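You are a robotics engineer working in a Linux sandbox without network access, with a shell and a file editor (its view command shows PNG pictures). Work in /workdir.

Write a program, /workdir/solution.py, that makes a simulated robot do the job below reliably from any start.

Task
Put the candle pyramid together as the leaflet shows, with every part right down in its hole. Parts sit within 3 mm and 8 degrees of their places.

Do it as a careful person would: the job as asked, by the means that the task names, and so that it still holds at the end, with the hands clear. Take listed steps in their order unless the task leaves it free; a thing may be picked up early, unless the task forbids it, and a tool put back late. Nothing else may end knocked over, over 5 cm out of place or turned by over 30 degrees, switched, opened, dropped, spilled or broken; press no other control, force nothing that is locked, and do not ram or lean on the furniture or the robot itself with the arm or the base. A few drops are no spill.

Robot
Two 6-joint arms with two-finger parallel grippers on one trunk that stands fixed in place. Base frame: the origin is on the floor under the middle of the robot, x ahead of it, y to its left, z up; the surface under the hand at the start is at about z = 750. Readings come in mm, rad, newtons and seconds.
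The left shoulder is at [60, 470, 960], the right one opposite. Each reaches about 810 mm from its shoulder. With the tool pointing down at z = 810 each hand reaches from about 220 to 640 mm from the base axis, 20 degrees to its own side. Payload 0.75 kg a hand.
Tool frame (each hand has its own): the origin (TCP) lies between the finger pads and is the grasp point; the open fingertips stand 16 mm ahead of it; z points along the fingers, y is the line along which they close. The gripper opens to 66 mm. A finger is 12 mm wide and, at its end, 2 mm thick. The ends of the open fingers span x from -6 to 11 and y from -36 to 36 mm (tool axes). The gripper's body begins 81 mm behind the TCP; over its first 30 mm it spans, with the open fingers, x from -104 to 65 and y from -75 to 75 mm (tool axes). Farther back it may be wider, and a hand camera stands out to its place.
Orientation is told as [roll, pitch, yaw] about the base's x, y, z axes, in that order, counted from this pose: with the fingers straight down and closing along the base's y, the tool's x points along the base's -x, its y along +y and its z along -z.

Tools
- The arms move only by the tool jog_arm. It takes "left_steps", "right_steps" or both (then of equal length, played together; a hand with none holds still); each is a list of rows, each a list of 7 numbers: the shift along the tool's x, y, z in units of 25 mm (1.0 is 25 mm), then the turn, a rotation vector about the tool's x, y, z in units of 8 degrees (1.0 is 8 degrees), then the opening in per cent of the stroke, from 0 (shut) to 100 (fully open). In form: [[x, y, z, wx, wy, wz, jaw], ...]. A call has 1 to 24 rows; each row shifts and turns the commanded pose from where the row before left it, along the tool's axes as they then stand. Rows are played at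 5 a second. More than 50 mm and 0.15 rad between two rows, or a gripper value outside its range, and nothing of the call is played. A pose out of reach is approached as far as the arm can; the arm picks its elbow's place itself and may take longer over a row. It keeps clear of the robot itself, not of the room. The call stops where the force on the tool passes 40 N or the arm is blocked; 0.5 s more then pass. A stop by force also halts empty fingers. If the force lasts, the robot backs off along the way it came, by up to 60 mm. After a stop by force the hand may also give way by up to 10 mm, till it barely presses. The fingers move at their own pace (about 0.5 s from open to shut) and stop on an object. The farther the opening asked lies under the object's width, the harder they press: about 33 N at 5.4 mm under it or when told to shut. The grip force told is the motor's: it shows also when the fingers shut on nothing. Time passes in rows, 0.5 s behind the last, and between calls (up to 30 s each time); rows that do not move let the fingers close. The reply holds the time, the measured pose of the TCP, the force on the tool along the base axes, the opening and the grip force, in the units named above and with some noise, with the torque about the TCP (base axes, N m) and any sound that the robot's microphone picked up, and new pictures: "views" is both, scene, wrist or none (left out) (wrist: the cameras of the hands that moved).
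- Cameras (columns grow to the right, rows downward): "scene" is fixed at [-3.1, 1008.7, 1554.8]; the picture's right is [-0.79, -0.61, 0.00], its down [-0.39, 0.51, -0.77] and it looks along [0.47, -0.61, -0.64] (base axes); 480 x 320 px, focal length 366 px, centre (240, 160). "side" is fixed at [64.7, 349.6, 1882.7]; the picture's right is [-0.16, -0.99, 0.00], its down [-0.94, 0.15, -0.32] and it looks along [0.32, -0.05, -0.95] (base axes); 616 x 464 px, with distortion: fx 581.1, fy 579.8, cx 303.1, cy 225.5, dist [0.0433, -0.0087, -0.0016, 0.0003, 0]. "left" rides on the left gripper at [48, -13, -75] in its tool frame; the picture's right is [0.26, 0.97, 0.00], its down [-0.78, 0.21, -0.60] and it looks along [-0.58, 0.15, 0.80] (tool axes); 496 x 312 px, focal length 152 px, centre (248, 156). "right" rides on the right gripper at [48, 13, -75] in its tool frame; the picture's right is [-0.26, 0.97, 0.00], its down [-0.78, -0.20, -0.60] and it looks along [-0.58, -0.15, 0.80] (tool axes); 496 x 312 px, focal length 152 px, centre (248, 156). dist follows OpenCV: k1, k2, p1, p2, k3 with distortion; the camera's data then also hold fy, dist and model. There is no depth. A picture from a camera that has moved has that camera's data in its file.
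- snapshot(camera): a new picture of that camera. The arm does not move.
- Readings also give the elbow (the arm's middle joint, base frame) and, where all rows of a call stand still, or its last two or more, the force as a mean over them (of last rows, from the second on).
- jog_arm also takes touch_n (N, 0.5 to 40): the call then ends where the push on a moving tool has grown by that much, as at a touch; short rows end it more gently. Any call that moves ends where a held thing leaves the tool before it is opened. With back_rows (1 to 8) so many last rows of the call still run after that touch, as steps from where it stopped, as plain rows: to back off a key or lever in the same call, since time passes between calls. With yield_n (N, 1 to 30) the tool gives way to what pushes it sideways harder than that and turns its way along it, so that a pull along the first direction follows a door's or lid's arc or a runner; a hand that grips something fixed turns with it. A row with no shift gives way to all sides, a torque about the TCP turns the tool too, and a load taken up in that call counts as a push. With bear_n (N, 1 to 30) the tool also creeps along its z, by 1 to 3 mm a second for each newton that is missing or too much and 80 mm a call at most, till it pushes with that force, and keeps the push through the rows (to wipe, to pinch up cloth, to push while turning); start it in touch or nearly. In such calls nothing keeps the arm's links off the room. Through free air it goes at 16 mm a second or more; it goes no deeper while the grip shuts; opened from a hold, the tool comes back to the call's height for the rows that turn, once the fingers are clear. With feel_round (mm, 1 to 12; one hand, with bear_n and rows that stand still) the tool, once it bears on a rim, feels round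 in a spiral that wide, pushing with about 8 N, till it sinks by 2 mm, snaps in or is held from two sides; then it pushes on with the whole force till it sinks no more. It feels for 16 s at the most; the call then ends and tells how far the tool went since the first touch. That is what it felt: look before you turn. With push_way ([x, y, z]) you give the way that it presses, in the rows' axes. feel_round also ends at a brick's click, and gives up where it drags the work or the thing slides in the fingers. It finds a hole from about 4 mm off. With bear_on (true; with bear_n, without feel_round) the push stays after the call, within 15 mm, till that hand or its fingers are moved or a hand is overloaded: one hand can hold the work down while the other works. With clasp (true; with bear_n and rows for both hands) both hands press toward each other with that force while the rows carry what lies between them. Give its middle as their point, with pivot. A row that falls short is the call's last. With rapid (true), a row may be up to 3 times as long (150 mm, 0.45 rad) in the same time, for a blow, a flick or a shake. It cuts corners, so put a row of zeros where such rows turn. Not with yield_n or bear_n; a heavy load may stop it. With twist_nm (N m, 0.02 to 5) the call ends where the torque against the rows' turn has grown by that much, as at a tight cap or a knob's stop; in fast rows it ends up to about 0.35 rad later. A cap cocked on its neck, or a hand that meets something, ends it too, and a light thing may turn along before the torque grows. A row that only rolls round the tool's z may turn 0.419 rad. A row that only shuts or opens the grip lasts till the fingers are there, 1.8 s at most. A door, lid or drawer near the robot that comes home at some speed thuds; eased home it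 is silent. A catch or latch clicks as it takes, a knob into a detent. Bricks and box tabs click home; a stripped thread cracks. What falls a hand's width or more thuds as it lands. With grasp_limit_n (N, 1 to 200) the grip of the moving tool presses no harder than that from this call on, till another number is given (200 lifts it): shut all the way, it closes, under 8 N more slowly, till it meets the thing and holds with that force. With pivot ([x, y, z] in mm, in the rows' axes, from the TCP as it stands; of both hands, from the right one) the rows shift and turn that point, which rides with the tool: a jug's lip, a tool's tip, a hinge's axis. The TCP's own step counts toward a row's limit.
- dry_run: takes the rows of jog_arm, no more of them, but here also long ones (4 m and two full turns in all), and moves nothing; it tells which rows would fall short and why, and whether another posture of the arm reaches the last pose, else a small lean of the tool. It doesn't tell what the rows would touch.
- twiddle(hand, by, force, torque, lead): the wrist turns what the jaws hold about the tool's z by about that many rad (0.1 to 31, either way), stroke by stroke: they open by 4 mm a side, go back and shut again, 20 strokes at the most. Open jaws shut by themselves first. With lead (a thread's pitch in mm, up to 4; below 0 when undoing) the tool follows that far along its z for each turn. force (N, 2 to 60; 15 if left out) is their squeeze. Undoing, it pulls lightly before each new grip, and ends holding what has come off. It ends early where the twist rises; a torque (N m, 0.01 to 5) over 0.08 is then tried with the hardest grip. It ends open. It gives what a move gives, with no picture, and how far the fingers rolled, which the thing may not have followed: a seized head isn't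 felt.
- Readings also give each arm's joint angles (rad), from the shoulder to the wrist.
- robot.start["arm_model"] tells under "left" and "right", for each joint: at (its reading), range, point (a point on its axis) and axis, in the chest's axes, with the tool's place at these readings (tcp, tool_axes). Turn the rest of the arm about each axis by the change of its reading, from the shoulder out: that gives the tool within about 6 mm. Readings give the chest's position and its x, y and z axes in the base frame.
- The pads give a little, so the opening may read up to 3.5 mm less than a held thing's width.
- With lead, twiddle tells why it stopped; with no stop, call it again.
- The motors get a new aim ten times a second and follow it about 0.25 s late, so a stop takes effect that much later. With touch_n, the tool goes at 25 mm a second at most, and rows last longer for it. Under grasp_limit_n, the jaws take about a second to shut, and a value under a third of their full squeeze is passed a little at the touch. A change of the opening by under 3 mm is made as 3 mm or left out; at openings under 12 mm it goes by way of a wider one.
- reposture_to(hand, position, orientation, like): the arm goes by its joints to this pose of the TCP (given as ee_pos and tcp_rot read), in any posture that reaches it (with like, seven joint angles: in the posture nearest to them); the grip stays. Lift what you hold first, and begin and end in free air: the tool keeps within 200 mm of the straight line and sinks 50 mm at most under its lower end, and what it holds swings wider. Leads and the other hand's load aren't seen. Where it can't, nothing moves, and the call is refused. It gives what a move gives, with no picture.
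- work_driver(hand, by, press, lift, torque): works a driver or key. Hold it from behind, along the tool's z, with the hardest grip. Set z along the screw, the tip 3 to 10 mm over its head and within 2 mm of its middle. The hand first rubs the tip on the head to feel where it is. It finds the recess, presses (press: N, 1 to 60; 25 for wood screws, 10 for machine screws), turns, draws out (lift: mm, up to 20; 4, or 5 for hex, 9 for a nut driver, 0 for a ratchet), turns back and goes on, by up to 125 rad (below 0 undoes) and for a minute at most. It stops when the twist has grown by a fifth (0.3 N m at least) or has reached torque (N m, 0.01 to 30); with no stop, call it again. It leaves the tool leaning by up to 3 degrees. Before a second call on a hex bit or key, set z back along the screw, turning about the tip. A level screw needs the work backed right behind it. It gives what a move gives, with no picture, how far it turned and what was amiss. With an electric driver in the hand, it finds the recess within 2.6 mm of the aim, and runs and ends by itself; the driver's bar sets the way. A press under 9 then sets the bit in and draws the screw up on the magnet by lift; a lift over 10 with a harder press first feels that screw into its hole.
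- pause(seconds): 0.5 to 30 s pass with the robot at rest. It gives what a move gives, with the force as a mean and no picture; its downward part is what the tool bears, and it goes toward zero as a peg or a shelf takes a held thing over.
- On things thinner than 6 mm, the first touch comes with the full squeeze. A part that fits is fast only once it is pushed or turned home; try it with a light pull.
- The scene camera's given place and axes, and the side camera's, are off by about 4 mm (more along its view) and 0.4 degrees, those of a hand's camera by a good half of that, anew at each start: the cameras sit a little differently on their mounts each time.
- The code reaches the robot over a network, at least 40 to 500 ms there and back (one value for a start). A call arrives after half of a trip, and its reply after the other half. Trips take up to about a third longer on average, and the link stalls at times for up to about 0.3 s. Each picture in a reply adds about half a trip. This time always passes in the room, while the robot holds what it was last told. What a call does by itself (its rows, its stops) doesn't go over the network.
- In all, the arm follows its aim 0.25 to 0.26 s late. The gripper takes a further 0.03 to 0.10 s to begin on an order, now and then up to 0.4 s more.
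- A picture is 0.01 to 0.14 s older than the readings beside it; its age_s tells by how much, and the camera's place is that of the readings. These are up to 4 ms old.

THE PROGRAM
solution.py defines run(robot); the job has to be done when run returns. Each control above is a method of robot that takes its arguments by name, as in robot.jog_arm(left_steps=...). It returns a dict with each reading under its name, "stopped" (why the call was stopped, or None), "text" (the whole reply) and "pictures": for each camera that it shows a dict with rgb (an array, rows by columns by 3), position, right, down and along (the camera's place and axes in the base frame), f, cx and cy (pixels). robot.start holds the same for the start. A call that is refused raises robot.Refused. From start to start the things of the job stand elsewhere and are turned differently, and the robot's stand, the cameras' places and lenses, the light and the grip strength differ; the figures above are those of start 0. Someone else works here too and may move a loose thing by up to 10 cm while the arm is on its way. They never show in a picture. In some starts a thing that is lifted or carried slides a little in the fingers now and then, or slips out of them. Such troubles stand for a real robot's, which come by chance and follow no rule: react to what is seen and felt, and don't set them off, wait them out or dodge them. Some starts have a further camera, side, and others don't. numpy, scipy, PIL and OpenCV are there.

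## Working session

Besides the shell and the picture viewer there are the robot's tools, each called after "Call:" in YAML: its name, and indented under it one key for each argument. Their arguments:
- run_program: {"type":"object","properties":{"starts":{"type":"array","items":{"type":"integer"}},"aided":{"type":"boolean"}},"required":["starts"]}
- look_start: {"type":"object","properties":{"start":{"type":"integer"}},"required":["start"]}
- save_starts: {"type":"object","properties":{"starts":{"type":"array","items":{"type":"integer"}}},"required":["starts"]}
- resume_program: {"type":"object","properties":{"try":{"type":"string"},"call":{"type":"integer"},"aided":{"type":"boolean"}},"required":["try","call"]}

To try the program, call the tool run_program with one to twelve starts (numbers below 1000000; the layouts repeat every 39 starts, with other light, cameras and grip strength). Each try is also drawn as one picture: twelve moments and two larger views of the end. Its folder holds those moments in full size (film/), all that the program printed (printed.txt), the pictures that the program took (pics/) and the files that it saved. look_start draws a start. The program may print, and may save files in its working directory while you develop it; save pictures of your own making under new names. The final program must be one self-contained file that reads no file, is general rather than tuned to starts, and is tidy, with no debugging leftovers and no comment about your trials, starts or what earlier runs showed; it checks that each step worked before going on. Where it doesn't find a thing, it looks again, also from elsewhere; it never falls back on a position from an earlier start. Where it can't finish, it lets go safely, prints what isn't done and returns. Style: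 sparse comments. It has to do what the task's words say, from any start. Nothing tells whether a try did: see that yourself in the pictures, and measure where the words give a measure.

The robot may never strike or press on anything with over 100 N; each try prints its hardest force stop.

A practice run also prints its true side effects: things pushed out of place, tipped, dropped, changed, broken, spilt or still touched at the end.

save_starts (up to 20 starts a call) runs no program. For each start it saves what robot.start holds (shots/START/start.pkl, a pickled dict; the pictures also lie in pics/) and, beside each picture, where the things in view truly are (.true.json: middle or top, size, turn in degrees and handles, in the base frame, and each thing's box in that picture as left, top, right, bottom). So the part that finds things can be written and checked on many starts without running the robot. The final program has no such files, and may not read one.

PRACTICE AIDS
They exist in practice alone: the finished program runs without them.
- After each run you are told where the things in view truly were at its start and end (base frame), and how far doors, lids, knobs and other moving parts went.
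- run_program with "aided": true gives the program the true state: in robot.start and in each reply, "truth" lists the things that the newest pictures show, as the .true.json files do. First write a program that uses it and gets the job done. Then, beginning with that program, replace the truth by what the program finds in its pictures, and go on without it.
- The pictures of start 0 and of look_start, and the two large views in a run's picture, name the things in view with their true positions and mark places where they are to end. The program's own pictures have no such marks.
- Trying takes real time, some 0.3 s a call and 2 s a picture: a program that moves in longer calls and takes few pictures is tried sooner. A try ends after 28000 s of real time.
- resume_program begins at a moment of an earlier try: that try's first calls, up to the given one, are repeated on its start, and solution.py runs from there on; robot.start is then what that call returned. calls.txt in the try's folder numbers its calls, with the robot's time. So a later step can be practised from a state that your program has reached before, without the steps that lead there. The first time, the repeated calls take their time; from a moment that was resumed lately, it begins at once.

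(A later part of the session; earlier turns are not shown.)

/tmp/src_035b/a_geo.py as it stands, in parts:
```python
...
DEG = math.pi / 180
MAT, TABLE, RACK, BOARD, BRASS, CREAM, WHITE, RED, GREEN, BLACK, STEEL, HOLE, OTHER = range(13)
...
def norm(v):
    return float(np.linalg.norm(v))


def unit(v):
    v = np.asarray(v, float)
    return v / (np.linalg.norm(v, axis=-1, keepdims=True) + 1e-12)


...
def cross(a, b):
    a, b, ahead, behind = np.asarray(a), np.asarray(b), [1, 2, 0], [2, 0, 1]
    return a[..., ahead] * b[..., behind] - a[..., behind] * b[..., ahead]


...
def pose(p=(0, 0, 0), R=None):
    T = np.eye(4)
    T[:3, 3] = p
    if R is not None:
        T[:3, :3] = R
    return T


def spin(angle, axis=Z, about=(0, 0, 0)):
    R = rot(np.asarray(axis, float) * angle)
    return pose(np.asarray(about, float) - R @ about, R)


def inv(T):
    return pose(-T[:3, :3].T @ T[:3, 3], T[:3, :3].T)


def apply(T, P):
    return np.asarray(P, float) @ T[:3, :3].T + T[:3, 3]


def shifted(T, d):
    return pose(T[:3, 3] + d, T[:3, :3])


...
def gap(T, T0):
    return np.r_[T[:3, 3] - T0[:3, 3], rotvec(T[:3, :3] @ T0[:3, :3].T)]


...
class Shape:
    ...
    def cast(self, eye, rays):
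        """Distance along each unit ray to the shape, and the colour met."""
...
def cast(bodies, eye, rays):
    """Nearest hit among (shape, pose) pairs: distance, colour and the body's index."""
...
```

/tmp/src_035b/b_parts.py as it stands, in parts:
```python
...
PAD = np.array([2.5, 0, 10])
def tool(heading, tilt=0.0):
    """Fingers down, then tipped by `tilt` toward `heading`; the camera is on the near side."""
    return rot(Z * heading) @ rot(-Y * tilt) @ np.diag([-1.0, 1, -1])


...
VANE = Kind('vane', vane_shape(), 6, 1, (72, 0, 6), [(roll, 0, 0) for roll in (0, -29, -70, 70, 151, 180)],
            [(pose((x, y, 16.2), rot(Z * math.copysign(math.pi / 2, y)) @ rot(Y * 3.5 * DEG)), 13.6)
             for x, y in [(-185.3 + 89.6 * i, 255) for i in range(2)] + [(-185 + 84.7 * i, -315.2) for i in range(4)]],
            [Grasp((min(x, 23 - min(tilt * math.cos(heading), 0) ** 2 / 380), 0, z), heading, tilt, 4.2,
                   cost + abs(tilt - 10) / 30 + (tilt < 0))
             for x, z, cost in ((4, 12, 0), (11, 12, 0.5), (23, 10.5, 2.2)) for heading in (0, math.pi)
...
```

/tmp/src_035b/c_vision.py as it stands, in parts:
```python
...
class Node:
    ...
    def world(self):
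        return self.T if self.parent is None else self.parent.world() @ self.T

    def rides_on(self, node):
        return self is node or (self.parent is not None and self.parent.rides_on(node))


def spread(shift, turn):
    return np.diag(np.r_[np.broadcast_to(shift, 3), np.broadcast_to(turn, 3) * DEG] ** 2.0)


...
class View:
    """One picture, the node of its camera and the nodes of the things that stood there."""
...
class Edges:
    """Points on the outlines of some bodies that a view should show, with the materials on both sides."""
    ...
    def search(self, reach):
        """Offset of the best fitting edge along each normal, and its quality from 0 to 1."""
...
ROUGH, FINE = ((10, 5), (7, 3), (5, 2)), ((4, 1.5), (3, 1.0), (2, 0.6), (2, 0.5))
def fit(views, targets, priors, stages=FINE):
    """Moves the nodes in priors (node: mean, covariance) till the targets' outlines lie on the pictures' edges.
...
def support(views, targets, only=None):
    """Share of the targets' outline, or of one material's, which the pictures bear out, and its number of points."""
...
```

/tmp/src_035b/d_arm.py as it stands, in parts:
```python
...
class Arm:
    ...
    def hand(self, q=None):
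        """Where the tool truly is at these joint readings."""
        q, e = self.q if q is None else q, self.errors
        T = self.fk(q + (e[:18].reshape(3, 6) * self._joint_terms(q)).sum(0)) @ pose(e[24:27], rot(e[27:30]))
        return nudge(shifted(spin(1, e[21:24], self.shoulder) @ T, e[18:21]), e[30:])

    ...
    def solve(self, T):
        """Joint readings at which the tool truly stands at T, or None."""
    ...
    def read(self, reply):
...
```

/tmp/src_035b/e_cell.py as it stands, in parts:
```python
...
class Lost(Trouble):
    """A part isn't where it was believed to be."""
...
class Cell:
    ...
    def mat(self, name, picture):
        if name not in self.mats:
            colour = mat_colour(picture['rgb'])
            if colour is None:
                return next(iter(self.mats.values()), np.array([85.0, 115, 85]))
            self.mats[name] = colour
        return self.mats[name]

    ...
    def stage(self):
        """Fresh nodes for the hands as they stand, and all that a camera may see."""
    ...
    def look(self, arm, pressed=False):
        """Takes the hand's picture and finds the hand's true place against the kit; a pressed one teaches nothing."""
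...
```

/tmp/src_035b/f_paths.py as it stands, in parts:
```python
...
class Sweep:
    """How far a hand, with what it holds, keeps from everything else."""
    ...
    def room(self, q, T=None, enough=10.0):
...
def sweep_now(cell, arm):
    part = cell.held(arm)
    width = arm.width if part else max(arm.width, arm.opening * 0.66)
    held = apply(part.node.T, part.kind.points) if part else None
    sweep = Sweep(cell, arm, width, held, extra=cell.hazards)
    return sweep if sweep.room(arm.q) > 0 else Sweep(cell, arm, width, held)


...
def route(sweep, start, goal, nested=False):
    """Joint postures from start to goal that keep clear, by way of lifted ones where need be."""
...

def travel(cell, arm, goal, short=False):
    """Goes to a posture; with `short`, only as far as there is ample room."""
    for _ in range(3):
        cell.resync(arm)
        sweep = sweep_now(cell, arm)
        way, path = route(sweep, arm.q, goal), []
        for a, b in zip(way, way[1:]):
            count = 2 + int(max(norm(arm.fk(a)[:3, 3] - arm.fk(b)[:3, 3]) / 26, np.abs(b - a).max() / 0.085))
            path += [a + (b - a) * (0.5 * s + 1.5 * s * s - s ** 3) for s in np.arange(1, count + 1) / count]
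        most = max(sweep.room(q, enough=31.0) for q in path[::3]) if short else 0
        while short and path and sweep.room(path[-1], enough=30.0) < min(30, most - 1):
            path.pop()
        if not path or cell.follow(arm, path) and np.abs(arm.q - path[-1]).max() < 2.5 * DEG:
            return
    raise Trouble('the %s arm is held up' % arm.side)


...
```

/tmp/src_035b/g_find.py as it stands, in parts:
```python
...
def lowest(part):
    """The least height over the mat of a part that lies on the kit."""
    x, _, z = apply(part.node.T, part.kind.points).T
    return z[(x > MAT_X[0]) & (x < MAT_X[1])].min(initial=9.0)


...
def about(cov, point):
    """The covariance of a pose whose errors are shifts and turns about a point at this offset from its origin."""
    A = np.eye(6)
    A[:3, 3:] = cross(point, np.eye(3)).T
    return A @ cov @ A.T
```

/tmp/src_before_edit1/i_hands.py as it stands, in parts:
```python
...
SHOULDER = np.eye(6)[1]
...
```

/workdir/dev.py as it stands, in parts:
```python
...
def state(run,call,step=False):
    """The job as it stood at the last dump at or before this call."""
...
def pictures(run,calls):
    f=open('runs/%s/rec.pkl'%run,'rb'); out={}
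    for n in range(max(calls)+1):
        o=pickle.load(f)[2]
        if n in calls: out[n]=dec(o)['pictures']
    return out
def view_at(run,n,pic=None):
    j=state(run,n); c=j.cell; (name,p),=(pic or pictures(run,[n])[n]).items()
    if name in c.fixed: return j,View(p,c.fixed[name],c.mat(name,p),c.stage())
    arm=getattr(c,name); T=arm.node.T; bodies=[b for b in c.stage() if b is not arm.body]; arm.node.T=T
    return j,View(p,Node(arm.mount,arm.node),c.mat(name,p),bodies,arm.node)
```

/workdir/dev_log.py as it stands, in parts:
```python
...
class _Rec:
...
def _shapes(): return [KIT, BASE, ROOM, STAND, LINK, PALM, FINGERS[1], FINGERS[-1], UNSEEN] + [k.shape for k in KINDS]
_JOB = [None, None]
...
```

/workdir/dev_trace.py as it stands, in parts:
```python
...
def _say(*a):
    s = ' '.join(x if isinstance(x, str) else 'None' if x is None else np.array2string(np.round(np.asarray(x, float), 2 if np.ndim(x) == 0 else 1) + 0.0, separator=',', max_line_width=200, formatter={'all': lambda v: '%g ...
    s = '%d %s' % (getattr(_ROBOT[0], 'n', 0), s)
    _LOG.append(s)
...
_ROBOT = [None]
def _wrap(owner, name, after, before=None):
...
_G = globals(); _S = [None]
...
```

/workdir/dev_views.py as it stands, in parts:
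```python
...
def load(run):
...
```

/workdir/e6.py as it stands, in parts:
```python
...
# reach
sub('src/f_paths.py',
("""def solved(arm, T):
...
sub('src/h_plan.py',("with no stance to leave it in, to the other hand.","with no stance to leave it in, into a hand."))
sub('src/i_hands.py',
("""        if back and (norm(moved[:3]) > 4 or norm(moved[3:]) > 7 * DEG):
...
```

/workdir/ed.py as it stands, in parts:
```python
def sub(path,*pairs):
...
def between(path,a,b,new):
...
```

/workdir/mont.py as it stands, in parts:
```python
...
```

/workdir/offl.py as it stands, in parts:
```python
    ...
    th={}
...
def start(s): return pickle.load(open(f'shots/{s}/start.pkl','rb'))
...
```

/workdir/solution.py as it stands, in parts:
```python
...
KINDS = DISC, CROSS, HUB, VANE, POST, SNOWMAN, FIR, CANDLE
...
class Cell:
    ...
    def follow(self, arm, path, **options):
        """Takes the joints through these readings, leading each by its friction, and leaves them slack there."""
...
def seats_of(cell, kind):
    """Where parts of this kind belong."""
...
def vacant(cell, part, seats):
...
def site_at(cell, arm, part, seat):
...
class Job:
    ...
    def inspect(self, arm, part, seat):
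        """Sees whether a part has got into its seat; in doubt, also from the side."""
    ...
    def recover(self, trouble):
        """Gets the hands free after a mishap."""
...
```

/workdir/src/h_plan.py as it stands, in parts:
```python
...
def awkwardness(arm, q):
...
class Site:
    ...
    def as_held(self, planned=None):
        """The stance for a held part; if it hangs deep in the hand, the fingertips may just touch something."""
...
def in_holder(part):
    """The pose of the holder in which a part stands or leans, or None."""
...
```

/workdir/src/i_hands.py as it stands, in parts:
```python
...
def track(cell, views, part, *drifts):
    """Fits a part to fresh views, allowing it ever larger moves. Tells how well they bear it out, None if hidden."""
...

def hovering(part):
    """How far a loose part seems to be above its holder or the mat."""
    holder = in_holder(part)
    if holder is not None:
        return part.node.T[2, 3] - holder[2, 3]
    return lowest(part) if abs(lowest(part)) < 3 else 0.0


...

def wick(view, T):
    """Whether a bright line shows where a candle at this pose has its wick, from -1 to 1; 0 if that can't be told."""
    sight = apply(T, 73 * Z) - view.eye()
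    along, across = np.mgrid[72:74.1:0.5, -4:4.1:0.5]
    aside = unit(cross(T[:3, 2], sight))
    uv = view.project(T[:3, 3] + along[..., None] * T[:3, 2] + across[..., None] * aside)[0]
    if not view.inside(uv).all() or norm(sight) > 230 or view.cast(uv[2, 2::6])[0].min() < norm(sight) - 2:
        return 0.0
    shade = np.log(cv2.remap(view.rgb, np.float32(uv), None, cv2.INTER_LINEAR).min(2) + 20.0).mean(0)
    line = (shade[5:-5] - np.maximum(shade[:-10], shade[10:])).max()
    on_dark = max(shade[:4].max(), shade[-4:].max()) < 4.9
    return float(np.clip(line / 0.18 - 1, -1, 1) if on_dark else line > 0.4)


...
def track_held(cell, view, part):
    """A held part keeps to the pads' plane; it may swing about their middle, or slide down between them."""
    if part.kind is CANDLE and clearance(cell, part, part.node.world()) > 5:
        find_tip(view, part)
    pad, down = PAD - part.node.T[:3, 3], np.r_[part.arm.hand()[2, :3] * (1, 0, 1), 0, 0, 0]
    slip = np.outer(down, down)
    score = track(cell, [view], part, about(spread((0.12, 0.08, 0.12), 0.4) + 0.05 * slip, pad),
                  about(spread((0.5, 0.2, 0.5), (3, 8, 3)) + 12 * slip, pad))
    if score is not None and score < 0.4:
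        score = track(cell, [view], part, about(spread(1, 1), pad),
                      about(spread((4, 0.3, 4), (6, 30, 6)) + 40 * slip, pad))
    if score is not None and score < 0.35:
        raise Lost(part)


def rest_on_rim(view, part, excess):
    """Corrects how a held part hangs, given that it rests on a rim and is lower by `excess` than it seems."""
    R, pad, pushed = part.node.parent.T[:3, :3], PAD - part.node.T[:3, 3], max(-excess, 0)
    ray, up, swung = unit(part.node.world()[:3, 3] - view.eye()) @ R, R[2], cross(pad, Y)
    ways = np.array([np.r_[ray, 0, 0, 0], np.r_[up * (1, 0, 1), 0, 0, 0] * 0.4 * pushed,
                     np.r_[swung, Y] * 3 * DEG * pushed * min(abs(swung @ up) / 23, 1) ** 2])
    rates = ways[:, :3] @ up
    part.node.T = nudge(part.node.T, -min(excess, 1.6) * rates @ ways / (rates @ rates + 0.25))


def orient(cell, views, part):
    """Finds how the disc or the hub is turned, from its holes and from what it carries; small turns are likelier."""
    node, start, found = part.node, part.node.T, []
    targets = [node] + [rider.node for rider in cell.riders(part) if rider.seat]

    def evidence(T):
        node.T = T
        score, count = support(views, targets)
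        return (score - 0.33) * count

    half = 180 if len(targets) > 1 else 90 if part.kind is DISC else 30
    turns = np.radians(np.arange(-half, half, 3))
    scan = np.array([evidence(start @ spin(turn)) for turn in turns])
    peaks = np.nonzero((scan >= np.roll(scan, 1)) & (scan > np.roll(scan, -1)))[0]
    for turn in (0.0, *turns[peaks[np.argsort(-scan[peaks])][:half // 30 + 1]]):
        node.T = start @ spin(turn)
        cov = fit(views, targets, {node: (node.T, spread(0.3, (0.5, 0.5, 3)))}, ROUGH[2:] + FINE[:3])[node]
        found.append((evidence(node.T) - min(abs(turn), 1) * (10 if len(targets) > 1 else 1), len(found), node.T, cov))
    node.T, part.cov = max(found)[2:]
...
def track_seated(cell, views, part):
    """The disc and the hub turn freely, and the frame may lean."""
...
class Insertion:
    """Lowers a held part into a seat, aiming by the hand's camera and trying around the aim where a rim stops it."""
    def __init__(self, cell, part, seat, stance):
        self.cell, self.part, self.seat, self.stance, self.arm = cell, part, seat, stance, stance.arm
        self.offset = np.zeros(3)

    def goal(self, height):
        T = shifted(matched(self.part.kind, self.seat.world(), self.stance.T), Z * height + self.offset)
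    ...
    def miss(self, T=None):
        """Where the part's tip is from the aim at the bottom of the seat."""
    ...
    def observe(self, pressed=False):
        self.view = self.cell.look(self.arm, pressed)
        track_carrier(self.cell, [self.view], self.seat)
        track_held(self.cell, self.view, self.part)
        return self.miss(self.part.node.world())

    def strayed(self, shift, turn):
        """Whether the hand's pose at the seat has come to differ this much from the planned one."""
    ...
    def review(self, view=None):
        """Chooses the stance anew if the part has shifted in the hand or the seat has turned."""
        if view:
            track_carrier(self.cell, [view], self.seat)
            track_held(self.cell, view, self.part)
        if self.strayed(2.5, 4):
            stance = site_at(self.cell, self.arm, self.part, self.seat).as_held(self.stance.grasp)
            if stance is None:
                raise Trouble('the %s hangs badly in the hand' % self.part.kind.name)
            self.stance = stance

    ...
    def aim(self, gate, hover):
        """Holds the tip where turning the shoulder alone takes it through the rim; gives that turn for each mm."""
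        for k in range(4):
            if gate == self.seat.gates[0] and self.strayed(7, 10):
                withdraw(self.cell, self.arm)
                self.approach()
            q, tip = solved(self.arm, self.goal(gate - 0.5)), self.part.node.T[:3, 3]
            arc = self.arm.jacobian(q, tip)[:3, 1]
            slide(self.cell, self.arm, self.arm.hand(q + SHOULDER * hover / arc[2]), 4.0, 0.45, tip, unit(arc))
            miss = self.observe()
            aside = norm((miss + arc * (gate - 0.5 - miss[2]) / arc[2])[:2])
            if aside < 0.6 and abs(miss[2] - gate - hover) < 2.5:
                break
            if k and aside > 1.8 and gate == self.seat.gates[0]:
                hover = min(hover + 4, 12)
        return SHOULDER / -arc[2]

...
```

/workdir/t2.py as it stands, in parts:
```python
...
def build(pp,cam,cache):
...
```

```bash
cd /workdir && sed -n 200,317p src/e_cell.py; python sm.py 035_start136 | tail -22
```

```text
            arm.node = Node(arm.hand())
            bodies += finger_nodes(arm.node, arm.width) + [Node(T, None, LINK) for T in arm.links()]
            arm.body = Node(np.eye(4), arm.node, PALM)
            bodies.append(arm.body)
        for part in self.parts:
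            if part.arm:
                part.node.parent = part.arm.node
        return bodies + [part.node for part in self.parts]

    def dress(self, views):
        """Brings earlier views up to date with the parts that are known now."""
        shapes = [kind.shape for kind in KINDS]
        for view in views:
            view.bodies = [b for b in view.bodies if b.shape not in shapes] + [p.node for p in self.parts if not p.arm]
        return views

    def search_kit(self, views):
        """Matches the kit's plan against the fixed cameras' pictures, laid flat on the table."""
        cell, half = 5.0, 110
        x, y = np.mgrid[-400:1400:cell, -900:1300:cell]
        floor = np.stack([x, y, np.full(x.shape, MAT_HEIGHT)], -1)
        green, brown = np.zeros((2, *x.shape), np.float32)
        for view in views:
            uv, depth = view.project(floor)
            seen = view.inside(uv) & (depth > 0)
            mat, wood = view.lookup(MAT, uv), np.maximum(view.lookup(RACK, uv), view.lookup(BOARD, uv))
            green += seen * (mat - 0.7 * view.lookup(TABLE, uv))
            brown += seen * wood
        u, v = np.mgrid[-half:half + 1, -half:half + 1] * cell
        eye = np.array([0, 0, 2e4])
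        rays = unit(np.stack([u, v, 0 * u], -1).reshape(-1, 3) - eye)
        plan = cast([(KIT, np.eye(4)), (BASE, self.base.T)], eye, rays)[1].reshape(u.shape)
        rim = cv2.dilate((plan != OTHER).astype(np.uint8), np.ones((13, 13))) & (plan == OTHER)
        plans = (plan == MAT) - 2.0 * rim, 3.0 * ((plan == RACK) | (plan == BOARD))
        best = -np.inf
        for turn in range(0, 360, 3):
            warp = cv2.getRotationMatrix2D((half, half), turn, 1)
            score = sum(cv2.matchTemplate(seen, cv2.warpAffine(p.astype(np.float32), warp, p.shape), cv2.TM_CCORR)
                        for seen, p in zip((green, brown), plans))
            if score.max() > best:
                best, (i, j) = score.max(), np.unravel_index(score.argmax(), score.shape)
                self.kit.T = pose(floor[i + half, j + half], rot(Z * turn * DEG))

    def find_kit(self):
        views = self.overview()
        self.search_kit(views)
        align(views, self.fixtures, self.kit, sliding(10, 2))
        priors = {self.kit: (self.kit.T, sliding(10, 2)), **{v.camera: (v.camera.T, spread(5, 0.5)) for v in views}}
        fit(views, self.fixtures, priors, ROUGH + FINE)
        self.room.T = self.kit.T
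        return support(views, self.fixtures)[0] > 0.4

    def follow_kit(self, views):
        """Finds the kit again after it has been shifted."""
        align(views, self.fixtures, self.kit, sliding(6, 3))
        fit(views, self.fixtures, {self.kit: (self.kit.T, sliding(6, 3))}, ROUGH + FINE)

    def search_base(self, views):
        """Tries places all over the mat for the pyramid's base, which stands loose on it."""
        before, found = self.base.T, []
        places = np.array(list(itertools.product(range(-130, 131, 5), range(-130, 131, 5), [0])))
        rings = [(BOARD, np.c_[polygon(75, 20) + polygon(95, 28), np.full(48, BOARD_TOP)]),
                 (MAT, np.c_[polygon(122, 32), np.zeros(32)])]
        score = sum(view.lookup(colour, view.project(apply(self.kit.T, places[:, None] + ring))[0]).sum(1)
                    for view in views for colour, ring in rings)
        for turn in range(-45, 45, 10):
            self.base.T = pose(places[score.argmax()], rot(Z * turn * DEG) @ before[:3, :3])
            fit(views, [self.base], {self.base: (self.base.T, sliding(6, 6))}, ROUGH[2:] + FINE)
            found.append((support(views, [self.base])[0], turn, self.base.T))
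        self.base.T = max(found)[2]

    def check_kit(self):
        """Tells whether the kit and the base still stand where they did, and finds them if not."""
        views, same = self.overview(), True
        for node, searches in ((self.kit, (self.search_kit, self.follow_kit)), (self.base, (self.search_base,))):
            before, score = node.T, support(views, [node])[0]
            for search in searches:
                search(views)
            if support(views, [node])[0] < max(score + 0.15, 0.45):
                node.T = before
            else:
                same = False
                for arm in self.arms:
                    arm.lose_bearings()
        return same

    def overview(self):
        pictures = {name: self.call('snapshot', camera=name)['pictures'][name] for name in self.fixed}
        bodies = self.stage()
        return [View(p, self.fixed[name], self.mat(name, p), list(bodies)) for name, p in pictures.items()]

    def look(self, arm, pressed=False):
        """Takes the hand's picture and finds the hand's true place against the kit; a pressed one teaches nothing."""
        picture = self.call('snapshot', camera=arm.side)['pictures'][arm.side]
        bodies = [body for body in self.stage() if body is not arm.body]
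        view = View(picture, Node(arm.mount, arm.node), self.mat(arm.side, picture), bodies, arm.node)
        mean, cov = arm.belief()
        cov = cov + pressed * spread(2, 0.6)
        vague, base, tried = np.trace(cov[3:, 3:]) > (1.2 * DEG) ** 2, self.base.T, []
        for handicap, astray, pushed in ((0, 0, False), (0.02, 1, False), (0.08, 0, True), (0.04, 4, False)):
            arm.node.T, self.base.T = mean, base
            drift = sliding(8, 4) if pushed else sliding(0.4 + 0.4 * pressed, 0.2)
            if vague or astray:
                align([view], self.fixtures, arm.node, cov + spread(5, 0.7) * astray, 900)
            if pushed:
                fit([view], [self.kit], {arm.node: (mean, cov)}, ROUGH[2:] + FINE[:2])
                align([view], [self.base], self.base, drift)
            found = fit([view], self.fixtures, {arm.node: (mean, cov), self.base: (base, drift)}, ROUGH[1:] + FINE)
            score, count = support([view], self.fixtures)
            tried.append((score - handicap, handicap, score, count, arm.node.T, self.base.T, found[arm.node]))
            if all(good > 0.58 or n < 25 for good, n in (support([view], [node]) for node in self.fixtures)):
                break
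        view.score, count, T, self.base.T, doubt = max(tried)[2:]
        view.sure = view.score > 0.55 and count > 28
        arm.node.T, self.base.T = (T, self.base.T) if view.sure else (mean, base)
        if view.sure and not pressed:
            arm.learn(T, doubt)
        return view
   371 == audit [] 7
   cros@371:2/1 cand@405:2/1 cand@448:2/1 cand@491:0/0 
   495 ! TROUBLE the hub shaft is not where it was in take>seize>reach>review>track_loose
   497 ! forget hub shaft
   535 == survey 19 seated 10
   cand@535:2/1 cand@576:2/1 
   627 == audit [0.4] 12
   hub@627:6/2 vane>@710:20/12ss 
   796 ! approach again
   796 ! TROUBLE the vane hangs badly in the hand in approach>review
   799 ! put_away
   883 ! approach again
   vane@907:0/0 
   913 ! replan
   vane@913:9/8ss vane@1027:4/1 vane@1081:2/1 vane@1134:2/1 vaneR>@1178:3/1 vane@1223:0/0 
   1232 ! replan
   vane@1232:6/5s vaneR>@1307:2/1 
   1320 ! unsure look 0.71
   1323 ! unsure look 0.71
   vane@1347:2/1 
   1416 == audit [0.2,1.9] 19
  
```

```bash
cd /workdir && cat > t109.py <<'E'
exec(open('dev.py').read())
import re
for run in sys.argv[1].split(','):
    P=pictures(run,[0])[0]
    L=open('runs/%s/trace.txt'%run).read().split('\n'); kind=None; first=False
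    for l in L:
        w=l.split()
        if len(w)>3 and w[1:3]==['==','take']: kind=w[3]
        if len(w)>2 and w[2]=='leave': first=True; fin=w[3]
        if first and len(w)>1 and w[1]=='o':
            first=False
            if kind=='vane':
                n=int(w[0]); j=state(run,n); c=j.cell; p=next((p for p in c.parts if p.arm),None)
                if not p: continue
                b=c.stage(); out=[]
                for name in c.fixed:
                    v=View(P[name],c.fixed[name],c.mat(name,P[name]),list(b)); out.append((name,len(Edges(v,[p.node]).uv)))
                print(run,n,fin,p.arm.side,out,(p.arm.hand()[:3,:3].T@p.world()[:3,0]).round(1))
E
python t109.py 035_start177,035_start136,035_start140; ls runs/035_start177/film | head -20
```

```text
035_start177 742 final left [('scene', 47), ('side', 0)] [ 1. -0. -0.]
035_start177 782 final left [('scene', 51), ('side', 11)] [-1.  0. -0.]
035_start177 984 final left [('scene', 4), ('side', 9)] [-0.9 -0.   0.5]
035_start177 1048 relay right [('scene', 17), ('side', 0)] [ 1. -0.  0.]
035_start177 1084 final left [('scene', 51), ('side', 67)] [-0.9 -0.   0.5]
035_start177 1145 relay right [('scene', 17), ('side', 0)] [ 1. -0.  0.]
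035_start177 1184 final left [('scene', 46), ('side', 15)] [-0.9  0.   0.5]
035_start177 1237 relay right [('scene', 17), ('side', 0)] [ 1.  -0.  -0.2]
035_start177 1280 final left [('scene', 33), ('side', 59)] [-0.9  0.   0.5]
035_start177 1595 final left [('scene', 49), ('side', 27)] [1. 0. 0.]
035_start177 1842 relay right [('scene', 0), ('side', 23)] [-0.9  0.  -0.3]
035_start177 1885 final right [('scene', 0), ('side', 1)] [ 0.8 -0.  -0.6]
035_start136 735 final left [('scene', 23), ('side', 0)] [-1.  0. -0.]
035_start136 806 relay left [('scene', 19), ('side', 0)] [-1.  -0.1 -0. ]
035_start136 940 final left [('scene', 42), ('side', 0)] [-1. -0. -0.]
035_start136 1052 final left [('scene', 24), ('side', 0)] [ 0.9  0.  -0.3]
035_start136 1118 final left [('scene', 10), ('side', 46)] [-0.9 -0.   0.3]
035_start136 1162 final left [('scene', 0), ('side', 19)] [-0.9  0.   0.5]
035_start136 1204 relay right [('scene', 11), ('side', 0)] [ 1.  -0.  -0.2]
035_start136 1261 final left [('scene', 32), ('side', 27)] [-0.9 -0.   0.3]
035_start136 1333 relay right [('scene', 7), ('side', 0)] [ 1. -0.  0.]
035_start136 1384 final left [('scene', 30), ('side', 33)] [-1.  -0.   0.2]
035_start140 765 final left [('scene', 32), ('side', 0)] [-1. -0. -0.]
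035_start140 804 final left [('scene', 33), ('side', 0)] [1.  0.  0.1]
035_start140 842 final left [('scene', 0), ('side', 27)] [-0.9 -0.   0.5]
035_start140 883 relay right [('scene', 0), ('side', 0)] [ 1.  -0.  -0.2]
035_start140 929 final left [('scene', 36), ('side', 15)] [-0.9 -0.   0.3]
035_start140 1355 final left [('scene', 26), ('side', 0)] [ 1.   0.  -0.2]
035_start140 1390 relay right [('scene', 0), ('side', 0)] [ 1. -0.  0.]
035_start140 1436 final left [('scene', 20), ('side', 21)] [-0.9 -0.   0.3]
035_start140 1519 relay right [('scene', 0), ('side', 0)] [ 1.  -0.  -0.2]
035_start140 1556 final left [('scene', 34), ('side', 0)] [-1.  -0.   0.2]
00_0s.png
01_103s.png
02_261s.png
03_613s.png
04_875s.png
05_1326s.png
06_1682s.png
07_2179s.png
08_2531s.png
09_2782s.png
10_3041s.png
11_3260s.png
```

```bash
cd /workdir && cat > t110.py <<'E'
exec(open('dev.py').read())
import re
cases=[l.split() for l in open('/tmp/t105.out')]
for w in cases:
    run,n=w[0],int(w[1])
    L=open('runs/%s/trace.txt'%run).read().split('\n')
    ts=[x for x in L if '== take' in x and int(x.split()[0])<=n]; t=ts[-1]
    n0=int(t.split()[0]); at=np.array(eval(re.search(r'\[.*?\]',t).group(0))); name=t.split()[3]
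    calls=[int(l.split()[0]) for l in open('runs/%s/calls.txt'%run) if 'snapshot' in l and n-17<=int(l.split()[0])<n and int(l.split()[0])>n0]
    P=pictures(run,calls); out=[]
    for k in calls:
        j,v=view_at(run,k,P[k]); c=j.cell
        p=min((p for p in c.parts if p.kind.name.startswith(name)),key=lambda p:norm((inv(c.kit.T)@p.world())[:3,3]-at))
        H,depth=min(p.kind.holders,key=lambda h:norm(h[0][:3,3]-p.node.T[:3,3])); m=Z*depth*(p.kind is not VANE)
        s0=support([v],[p.node]); e=apply(p.node.T,m)-apply(H,m); T0=p.node.T
        p.node.T=shifted(p.node.T,-e); p.cov=about(spread((0.5,0.5,0.8),3),p.node.T[:3,:3]@m)
        s1=track(c,[v],p,spread(0.1,0.1),about(spread(0.3,5),p.node.T[:3,:3]@m)); e1=apply(p.node.T,m)-apply(H,m)
        out.append('%d: %.2f/%d %s -> %.2f %s'%(k,*s0,e.round(1),s1 or 0,e1.round(1)))
    print(run,name,' | '.join(out))
E
python t110.py
```

```text
035_start136 candle 455: 0.88/60 [ 0.2 -1.3  0.4] -> 0.90 [-0.1 -0.1  0.8] | 458: 0.86/59 [ 0.5 -1.9  0.4] -> 0.92 [-0.1  0.   1.1] | 462: 0.83/59 [ 0.8 -2.6  0.6] -> 0.90 [-0.   0.   0.8] | 469: 0.84/60 [ 1.1 -3.7  0.7] -> 0.94 [-0.   0.1  0.7]
035_start136 vane 916: 0.75/86 [-0.4  4.7  0.1] -> 0.82 [-0.4  0.1  0.3] | 919: 0.78/87 [-0.4  4.4  0. ] -> 0.83 [-0.4  0.1  0.2] | 922: 0.79/85 [-0.3  4.5  0.1] -> 0.78 [-0.4  0.2  0.3] | 930: 0.76/94 [-0.4  4.5  0.1] -> 0.77 [-0.4  0.3  0.4]
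035_start140 vane 912: 0.84/64 [ 0.5 -5.8 -0.7] -> 0.86 [ 0.1 -0.2  0.3] | 915: 0.84/66 [ 0.5 -5.5 -0.8] -> 0.89 [ 0.1 -0.1  0.3] | 917: 0.89/68 [ 0.6 -5.3 -0.7] -> 0.83 [-0.1 -0.2  0.2] | 919: 0.85/82 [ 0.5 -5.2  0.1] -> 0.80 [-0.1 -0.1  0.2]
035_start145 candle 539: 0.91/59 [0.1 0.  0.2] -> 0.91 [ 0.  -0.   0.3] | 541: 0.92/59 [0.9 0.2 0.3] -> 0.93 [0.  0.1 0.6] | 545: 0.86/60 [1.5 0.2 0.3] -> 0.91 [-0.   0.   0.5] | 552: 0.88/60 [2.2 0.4 0.3] -> 0.91 [-0.   0.   0.6]
035_start147 candle 413: 0.86/35 [-1.   1.4  0. ] -> 0.86 [ 0.1  0.2 -0.1] | 416: 0.89/33 [-1.   1.5  0. ] -> 0.90 [ 0.   0.2 -0.1] | 418: 0.87/41 [-0.9  1.1  0. ] -> 0.86 [ 0.1  0.1 -0.1] | 420: 0.89/45 [-1.2  1.4 -0.1] -> 0.86 [ 0.1  0.2 -0.2]
035_start147 candle 565: 0.84/61 [-1.7  1.7 -0.2] -> 0.87 [-0.   0.1 -0.6] | 574: 0.81/61 [-1.8  1.8 -0.2] -> 0.85 [-0.1 -0.  -0.4]
035_start147 vane 851: 0.91/101 [-0.4  1.3  0.3] -> 0.93 [-0.3  0.2  0.3] | 854: 0.91/107 [-0.5  1.1 -0.1] -> 0.93 [-0.4  0.1  0.3] | 857: 0.77/129 [-0.6  1.1 -0. ] -> 0.83 [-0.4  0.1  0.3] | 860: 0.64/124 [-0.2  3.1  0.5] -> 0.74 [-0.2  0.2  0.4] | 863: 0.71/128 [-0.7  2.6  0. ] -> 0.73 [-0.1  0.1  0.1]
035_start147 vane 941: 0.91/102 [-0.7  0.1 -0.2] -> 0.91 [-0.6 -0.   0.1] | 944: 0.92/94 [-0.6  0.1 -0.1] -> 0.93 [-0.5  0.1  0.1] | 947: 0.81/124 [-0.8 -0.1 -0. ] -> 0.81 [-0.7  0.1  0.4] | 950: 0.73/125 [-0.7  1.   0.2] -> 0.73 [-0.4  0.3  0.5] | 954: 0.74/124 [-0.7  1.9  0.2] -> 0.75 [-0.4  0.2  0.5]
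035_start149 candle 474: 0.79/44 [0.1 0.1 0.1] -> 0.82 [0.  0.1 0.1] | 477: 0.74/46 [0.4 0.1 0.1] -> 0.75 [0.1 0.1 0.1] | 479: 0.83/53 [-1.3 -0.1  0. ] -> 0.79 [-0.1 -0.2 -0. ] | 482: 0.74/61 [-2.1 -0.   0. ] -> 0.70 [-0.  -0.1 -0. ]
035_start149 candle 512: 0.00/0 [0.4 0.2 0. ] -> 0.00 [ 0.  0. -0.] | 515: 0.86/60 [1.  0.3 0.2] -> 0.84 [0.  0.1 0.4] | 517: 0.86/60 [1.6 0.5 0.2] -> 0.81 [ 0.  -0.   0.5] | 520: 0.82/61 [2.2 0.8 0.3] -> 0.80 [0.  0.  0.5]
035_start149 hub 566: 0.94/224 [-2.2 -0.1 -0.1] -> 0.92 [-0.3 -0.   0.2] | 569: 0.94/251 [-2.4 -0.  -0. ] -> 0.93 [-0.4  0.   0.1] | 573: 0.93/245 [-2.4 -0.2 -0.1] -> 0.92 [-0.5 -0.  -0.3] | 578: 0.93/236 [-2.  -0.3 -0.1] -> 0.92 [-0.4 -0.  -0.3]
035_start149 vane 909: 0.92/104 [-0.7  0.2 -0.1] -> 0.92 [-0.5  0.1  0.2] | 912: 0.92/103 [-0.7  0.2 -0.1] -> 0.91 [-0.5  0.1  0.3] | 914: 0.80/121 [-0.2  1.5  0.3] -> 0.81 [-0.2  0.2  0.3] | 917: 0.68/126 [-0.1  2.8  0.3] -> 0.81 [-0.   0.4  0.4] | 921: 0.59/126 [-0.2  3.3  0.4] -> 0.78 [-0.   0.4  0.4]
```

```bash
cd /workdir && grep -n "hovering\|def lowest" -r src && python - <<'E'
from ed import *
between('src/i_hands.py','def hovering(','def wick(','''def fit_to_holder(cell, view, part, holder, score):
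    """Takes a part to stand right in its holder, unless the picture speaks against that."""
    free, mouth = (part.node.T, part.cov), Z * (part.kind.holders[0][1] + part.kind.points[:, 2].min())
    part.node.T = shifted(part.node.T, apply(holder, mouth) - apply(part.node.T, mouth))
    pivot = part.node.T[:3, :3] @ mouth
    part.cov = about(spread((0.5, 0.5, 0.8), 3), pivot)
    if (track(cell, [view], part, spread(0.1, 0.1), about(spread(0.3, 5), pivot)) or 0) < score - 0.09:
        part.node.T, part.cov = free


def track_loose(cell, view, part):
    """A picture tells least along the line of sight; there, what the part rests on tells more."""
    key, holder = part.node.T[:3, :3] @ part.kind.key, in_holder(part)
    score = (track_seated(cell, [view], part) if part.seat else
             track(cell, [view], part, about(spread(0.3, 1), key), about(spread((6, 6, 1.5), 10), key)))
    if score is not None and score < 0.45:
        raise Lost(part)
    if score is None or part.node.parent is not cell.kit:
        return
    holder = in_holder(part) if holder is None else holder
    if holder is not None:
        fit_to_holder(cell, view, part, holder, score)
    elif abs(lowest(part)) < 3:
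        ray = unit(apply(part.world(), part.kind.key) - view.eye()) @ cell.kit.T[:3, :3]
        part.node.T = shifted(part.node.T, ray * 0.8 * lowest(part) / max(-ray[2], 0.5))


''')
sub('src/i_hands.py',
("""    if score is not None and score < 0.35:
        raise Lost(part)

""","""    if score is not None and score < 0.35:
        raise Lost(part)
    return score


def find_swing(cell, part):
    \"\"\"Between the fingers a vane is hard to see. This holds it against the mat and tries the ways it may have swung.\"\"\"
    arm, found = part.arm, []
    way = np.sign(cross(apply(part.node.T, part.kind.key) - PAD, -arm.hand()[2, :3])[1])
    swings = [spin(way * a, Y, PAD) @ part.node.T for a in np.radians(range(-18, 73, 6))]
    P = np.vstack([apply(T, part.kind.points[::5]) for T in swings[1::2]])
    sweep, behind = Sweep(cell, arm, arm.width, P), [(b.shape, b.world()) for b in cell.stage() if b.rides_on(cell.kit)]
    places = itertools.product((-210, -150), range(-300, 301, 100))
    for (x, y), heading, tilt in itertools.product(places, range(-90, 91, 30), (-30, -15, 0)):
        hand = pose(apply(cell.kit.T, (x, y, 160)), tool(heading * DEG, tilt * DEG))
        q, eye = arm.solve(hand), apply(hand, arm.mount[:3, 3])
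        if q is not None and sweep.room(q, enough=25.0) > 24:
            on_mat = (cast(behind, eye, unit(apply(hand, P[::8]) - eye))[1] == MAT).mean()
            found.append((awkwardness(arm, q) - 6 * on_mat + np.abs(q - arm.q).max() / 2, len(found), q))
    if not found:
        return
    travel(cell, arm, min(found)[2], sweep=sweep)
    view, found = cell.look(arm), []
    for T in swings:
        part.node.T, doubt = T, about(spread((2, 0.2, 2), (1.5, 4, 1.5)), PAD - T[:3, 3])
        cov = fit([view], [part.node], {part.node: (T, doubt)}, ROUGH[2:] + FINE)[part.node]
        score, count = support([view], [part.node])
        found.append(((score - 0.5) * count - norm(gap(T, swings[3])[3:]), len(found), part.node.T, cov))
    part.node.T, part.cov = max(found)[2:]
    track_held(cell, view, part)

"""),
("""        self.offset = np.zeros(3)

    def goal""","""        self.offset, self.wanted_score = np.zeros(3), 0.62

    def goal"""),
("""        track_held(self.cell, self.view, self.part)
        return self.miss(self.part.node.world())
""","""        self.score = track_held(self.cell, self.view, self.part)
        return self.miss(self.part.node.world())

    def in_doubt(self):
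        return self.part.kind is VANE and self.score is not None and self.score < self.wanted_score
"""),
("""            track_held(self.cell, view, self.part)
        if self.strayed(2.5, 4):""","""            self.score = track_held(self.cell, view, self.part)
        if self.in_doubt():
            self.wanted_score = self.score - 0.12
            find_swing(self.cell, self.part)
        if self.strayed(2.5, 4):"""),
("""            if gate == self.seat.gates[0] and self.strayed(7, 10):""","""            if gate == self.seat.gates[0] and (self.strayed(7, 10) or self.in_doubt()):"""),
("self.offset, self.wanted_score = np.zeros(3), 0.62","self.offset, self.score, self.wanted_score = np.zeros(3), None, 0.62"))
sub('src/f_paths.py',("""def travel(cell, arm, goal, short=False):""","""def travel(cell, arm, goal, short=False, sweep=None):"""),
("""        sweep = sweep_now(cell, arm)
        way, path = route""","""        sweep = sweep or sweep_now(cell, arm)
        way, path = route"""))
E
grep -n "def rides_on" -A5 src/*.py; grep -n "^def cast" -A22 src/a_geo.py src/c_vision.py | head -40; cat mkresume.py
```

```text
src/i_hands.py:35:def hovering(part):
src/i_hands.py:52:        part.node.T = shifted(part.node.T, ray * 0.8 * hovering(part) / max(-ray[2], 0.5))
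src/g_find.py:154:def lowest(part):
src/c_vision.py:48:    def rides_on(self, node):
src/c_vision.py-49-        return self is node or (self.parent is not None and self.parent.rides_on(node))
src/c_vision.py-50-
src/c_vision.py-51-
src/c_vision.py-52-def spread(shift, turn):
src/c_vision.py-53-    return np.diag(np.r_[np.broadcast_to(shift, 3), np.broadcast_to(turn, 3) * DEG] ** 2.0)
src/a_geo.py:283:def cast(bodies, eye, rays):
src/a_geo.py-284-    """Nearest hit among (shape, pose) pairs: distance, colour and the body's index."""
src/a_geo.py-285-    depth, colour, which = np.full(len(rays), np.inf), np.full(len(rays), OTHER), np.full(len(rays), -1)
src/a_geo.py-286-    for n, (shape, T) in enumerate(bodies):
src/a_geo.py-287-        v = apply(T, shape.middle) - eye
src/a_geo.py-288-        outside = v @ v - shape.radius ** 2
src/a_geo.py-289-        near = np.nonzero(rays @ v > math.sqrt(outside))[0] if outside > 0 else np.arange(len(rays))
src/a_geo.py-290-        if len(near):
src/a_geo.py-291-            t, c = shape.cast(apply(inv(T), eye), rays[near] @ T[:3, :3])
src/a_geo.py-292-            m = t < depth[near]
src/a_geo.py-293-            depth[near[m]], colour[near[m]], which[near[m]] = t[m], c[m], n
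src/a_geo.py-294-    return depth, colour, which
import sys,pickle,base64,zlib,os
run,call=sys.argv[1],int(sys.argv[2])
f=open('runs/%s/states.pkl'%run,'rb'); last=None
while 1:
    try: n,st,b=pickle.load(f)
    except EOFError: break
    if n>call: break
    if st: last=n,b
open('dev_resume.py','w').write('''

def run(robot):
    import io, base64, zlib
    class U(_pk.Unpickler):
        def persistent_load(s, p):
            return {'class': lambda: _G[p[1]], 'kind': lambda: next(k for k in KINDS if k.name == p[1]), 'shape': lambda: _shapes()[p[1]], 'none': lambda: None}[p[0]]()
    job = U(io.BytesIO(zlib.decompress(base64.b64decode(%r)))).load()
    robot = _Rec(robot); _ROBOT[0] = job.cell.robot = robot; _JOB[0] = job
    for arm in job.cell.arms:
        arm.robot, arm.reply = robot, robot.start
    %s
    job.work()
    job.finish()
'''%(base64.b64encode(zlib.compress(last[1])).decode(),sys.argv[3] if len(sys.argv)>3 else 'pass'))
os.system('sh build.sh dev_trace.py dev_log.py dev_resume.py')
print('resume at',last[0],len(last[1]))
```

```bash
cd /workdir && python - <<'E'
from ed import *
sub('src/i_hands.py',("""    if not found:
        return
    travel(cell, arm, min(found)[2], sweep=sweep)
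""","""    if not found:
        return
    for _ in range(2):
        if sweep.room(arm.q) < 5:
            back_off(cell, arm, Z)
    travel(cell, arm, min(found)[2], sweep=sweep)
"""))
open('dev_trace.py','a').write('''
_wrap(_G, 'find_swing', lambda r, c, p: _say('! swung', gap(p.node.T, _W[0])[3:] / DEG, gap(p.node.T @ pose(apply(inv(_W[0]), PAD)), pose(PAD))[:3], 's', _S[-1]), lambda c, p: _W.__setitem__(0, p.node.T))
_W = [None]
''')
E
cat > t111.py <<'E'
exec(open('dev.py').read())
class Stop(Exception): pass
for run,n in eval(sys.argv[1]):
    j=state(run,n); c=j.cell; p=next(p for p in c.parts if p.arm); arm=p.arm
    def back_off(c,arm,way): arm.q=arm.solve(shifted(arm.hand(),40*way)); print('lift')
    def travel(c,arm,q,short=False,sweep=None):
        print('room',sweep.room(arm.q),time.time()-t); w=route(sweep,arm.q,q); T=inv(c.kit.T)@arm.hand(q); print(run,n,arm.side,T[:3,3],T[:3,2],-T[:3,0],q,len(w),time.time()-t); raise Stop
    t=time.time()
    try: find_swing(c,p); print('none')
    except Stop: pass
E
python t111.py "[('035_start177',779),('035_start177',792),('035_start136',735),('034_start127',824),('035_start177',1842),('035_start177',1885),('035_start177',1048),('035_start144',1184)]"; tail -25 dev_log.py
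```

```text
room 10.0 0.8175721168518066
035_start177 779 left [-210. -200.  160.] [-0.26 -0.01 -0.97] [ 0.97  0.03 -0.26] [-1.07  0.82  0.78 -0.21  1.68 -1.09] 4 0.9174575805664062
lift
room 7.275783685960526 0.8284902572631836
035_start177 792 left [-210. -200.  160.] [-0.26 -0.01 -0.97] [ 0.97  0.03 -0.26] [-1.07  0.82  0.79 -0.21  1.68 -1.09] 4 0.9292454719543457
lift
            except s.Refused as e: s._put(name, k, str(e)); raise
            s._put(name, k, o); return o
        return f
_run = run
def run(robot):
    _run(robot if type(robot).__name__ == 'Replay' else _Rec(robot))


class _P(_pk.Pickler):
    def persistent_id(s, o):
        if isinstance(o, type) and _G.get(o.__name__) is o: return ('class', o.__name__)
        if isinstance(o, Kind): return ('kind', o.name)
        if isinstance(o, Shape): return ('shape', _shapes().index(o))
        if isinstance(o, _Rec) or isinstance(o, dict) and ('pictures' in o or 'text' in o): return ('none', 0)
def _shapes(): return [KIT, BASE, ROOM, STAND, LINK, PALM, FINGERS[1], FINGERS[-1], UNSEEN] + [k.shape for k in KINDS]
_JOB = [None, None]
def _dump(c, name, **k):
    if _JOB[1] == 'snapshot' or name == 'step':
        import io
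        b = io.BytesIO(); _P(b).dump(_JOB[0])
        with open('states.pkl', 'ab') as f: _pk.dump((c.robot.n, name == 'step', b.getvalue()), f)
    _JOB[1] = name
_wrap(Job, '__init__', None, lambda j, r: _JOB.__setitem__(0, j))
_wrap(Cell, 'call', None, _dump)
_wrap(Job, 'step', None, lambda j: _dump(j.cell, 'step'))Traceback (most recent call last):
  File "/workdir/t111.py", line 9, in <module>
    try: find_swing(c,p); print('none')
         ~~~~~~~~~~^^^^^
  File "all.py", line 2071, in find_swing
  File "all.py", line 1245, in room
  File "all.py", line 826, in hand
  File "all.py", line 821, in _joint_terms
  File "all.py", line 811, in weight
  File "all.py", line 778, in frames
TypeError: 'NoneType' object is not subscriptable
```

```bash
cd /workdir && python - <<'E'
from ed import *
sub('src/i_hands.py',("""        if sweep.room(arm.q) < 5:
            back_off(cell, arm, Z)
""","""        if sweep.room(arm.q) < 5:
            cell.follow(arm, np.linspace(arm.q, arm.q - SHOULDER * 4 * DEG, 6))
"""))
sub('t111.py',("    def back_off(c,arm,way): arm.q=arm.solve(shifted(arm.hand(),40*way)); print('lift')","    def fol(arm,path): arm.q=path[-1]; print('lift')\n    c.follow=fol"))
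E
python t111.py "[('035_start136',735),('034_start127',824),('035_start177',1842),('035_start177',1885),('035_start177',1048),('035_start144',1184)]"
cat > mkres2.py <<'E'
import sys,pickle,base64,zlib,os
blobs={}
for run,call in eval(sys.argv[1]):
    f=open('runs/%s/states.pkl'%run,'rb'); last=None
    while 1:
        try: n,st,b=pickle.load(f)
        except EOFError: break
        if n>call: break
        last=n,b
    t=[float(l.split()[1]) for l in open('runs/%s/calls.txt'%run) if l.split()[0]==str(last[0])][0]
    blobs[t]=base64.b64encode(zlib.compress(last[1])).decode(); print(run,last[0],t)
open('dev_resume.py','w').write('''

def run(robot):
    import io, base64, zlib
    class U(_pk.Unpickler):
        def persistent_load(s, p):
            return {'class': lambda: _G[p[1]], 'kind': lambda: next(k for k in KINDS if k.name == p[1]), 'shape': lambda: _shapes()[p[1]], 'none': lambda: None}[p[0]]()
    blobs = %r
    job = U(io.BytesIO(zlib.decompress(base64.b64decode(blobs[min(blobs, key=lambda t: abs(t - robot.start['time']))])))).load()
    robot = _Rec(robot); _ROBOT[0] = job.cell.robot = robot; _JOB[0] = job; cell = job.cell
    for arm in job.cell.arms:
        arm.robot, arm.reply = robot, robot.start
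%s
'''%(blobs,'\n'.join('    '+l for l in open(sys.argv[2]).read().split('\n'))))
os.system('sh build.sh dev_trace.py dev_log.py dev_resume.py')
E
cat > /tmp/body.py <<'E'
part = next(p for p in cell.parts if p.arm)
seat = min(vacant(cell, part, seats_of(cell, part.kind)), key=lambda s: norm(s.world()[:3, 3] - part.world()[:3, 3]))
ins = Insertion(cell, part, seat, site_at(cell, part.arm, part, seat).as_held()); ins.score = 0.5
try:
    ins.run(); job.inspect(ins.arm, part, seat)
except Trouble as e:
    job.recover(e)
E
python mkres2.py "[('035_start177',779),('035_start136',735)]" /tmp/body.py && python -c "exec(open('solution.py').read())"
```

```text
lift
room 8.326322385062982 0.9348442554473877
035_start136 735 left [-150. -100.  160.] [-0.22  0.13 -0.97] [ 0.84 -0.48 -0.26] [-0.79  0.58  1.21 -0.05  1.6  -0.3 ] 4 1.045276403427124
lift
room 5.661426559578814 0.9644408226013184
034_start127 824 left [-149.99  -99.99  160.  ] [-0.44  0.23 -0.87] [ 0.77 -0.4  -0.5 ] [-0.89  0.59  1.27 -0.13  1.76 -0.29] 4 1.1377992630004883
lift
lift
room 10.0 0.45067715644836426
035_start177 1842 right [-150. -300.  160.] [-0.25  0.43 -0.87] [ 0.43 -0.75 -0.5 ] [0.5  0.17 1.92 0.65 1.16 1.38] 2 0.5052375793457031
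lift
room 10.0 0.4228630065917969
035_start177 1885 right [-150.    -99.97  159.99] [ 0. -0. -1.] [ 0.  1. -0.] [ 1.03  0.72  0.92  0.06  1.53 -0.43] 4 0.5077478885650635
lift
lift
room 1.7305141454263087 0.3039836883544922
035_start177 1048 right [-149.98 -299.98  159.99] [ 0. -0. -1.] [-0.03  1.   -0.  ] [ 0.87  0.35  1.55  0.06  1.27 -0.59] 2 0.3515024185180664
lift
lift
room 10.0 0.8567347526550293
035_start144 1184 left [-150.01 -200.    160.  ] [-0. -0. -1.] [ 1.  0. -0.] [-0.97  0.65  1.07  0.02  1.37 -0.98] 4 1.0448119640350342
035_start177 779 1252.4
035_start136 735 1157.0
```

Call:
resume_program:
  try: "035_start177"
  call: 779
  aided: true

```text
start 177: the program ran to its end; ended at 1667 s after 328 calls; force stops 0; side effects: none; picture: runs/036_start177/film.png
truly, at the start (base frame, mm): snow disc middle [405.0, 5.0, 787.0], turned -90.0 degrees; wooden fir middle [396.0, 260.0, 794.0], turned -169.0 degrees; wooden snowman middle [537.0, -20.0, 793.0], turned 8.0 degrees; turned post middle [410.0, 310.0, 838.0], turned -90.0 degrees; pyramid candle middle [410.0, -105.0, 797.0], turned -90.0 degrees; turned post middle [490.0, 310.0, 838.0], turned -90.0 degrees; pyramid candle middle [490.0, -105.0, 797.0], turned -90.0 degrees; turned post middle [570.0, 310.0, 838.0], turned -90.0 degrees; pyramid candle middle [570.0, -105.0, 797.0], turned -90.0 degrees; turned post middle [650.0, 310.0, 838.0], turned -90.0 degrees; pyramid candle middle [650.0, -105.0, 797.0], turned -90.0 degrees; cross frame middle [602.0, 497.0, 767.0], turned 143.0 degrees; hub shaft middle [615.0, -28.0, 795.0], turned -113.0 degrees; wooden vane middle [390.0, 444.0, 777.0], turned 90.0 degrees; wooden vane middle [480.0, 444.0, 777.0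], turned 90.0 degrees; wooden vane middle [390.0, -225.0, 777.0], turned -90.0 degrees
truly, at the end (base frame, mm): snow disc middle [491.0, 173.0, 793.0], turned -71.0 degrees; wooden snowman middle [480.0, 206.0, 820.0], turned 48.0 degrees; turned post middle [444.0, 223.0, 838.0], turned -107.0 degrees; pyramid candle middle [574.0, 171.0, 819.0], turned -81.0 degrees; turned post middle [540.0, 219.0, 838.0], turned -98.0 degrees; pyramid candle middle [488.0, 90.0, 819.0], turned 18.0 degrees; turned post middle [537.0, 123.0, 838.0], turned -105.0 degrees; pyramid candle middle [493.0, 256.0, 819.0], turned -163.0 degrees; turned post middle [441.0, 127.0, 838.0], turned -123.0 degrees; pyramid candle middle [408.0, 176.0, 819.0], turned -42.0 degrees; cross frame middle [491.0, 173.0, 897.0], turned 88.0 degrees; hub shaft middle [490.0, 173.0, 887.0], turned -8.0 degrees; wooden vane middle [407.0, 481.0, 777.0], turned 87.0 degrees; wooden vane middle [419.0, 183.0, 945.0], turned 172.0 degrees; wooden vane middle [294.0, -185.0, 777.0], turned -92.0 degrees; wooden vane middle [379.0, -188.0, 777.0], turned -92.0 degrees
```

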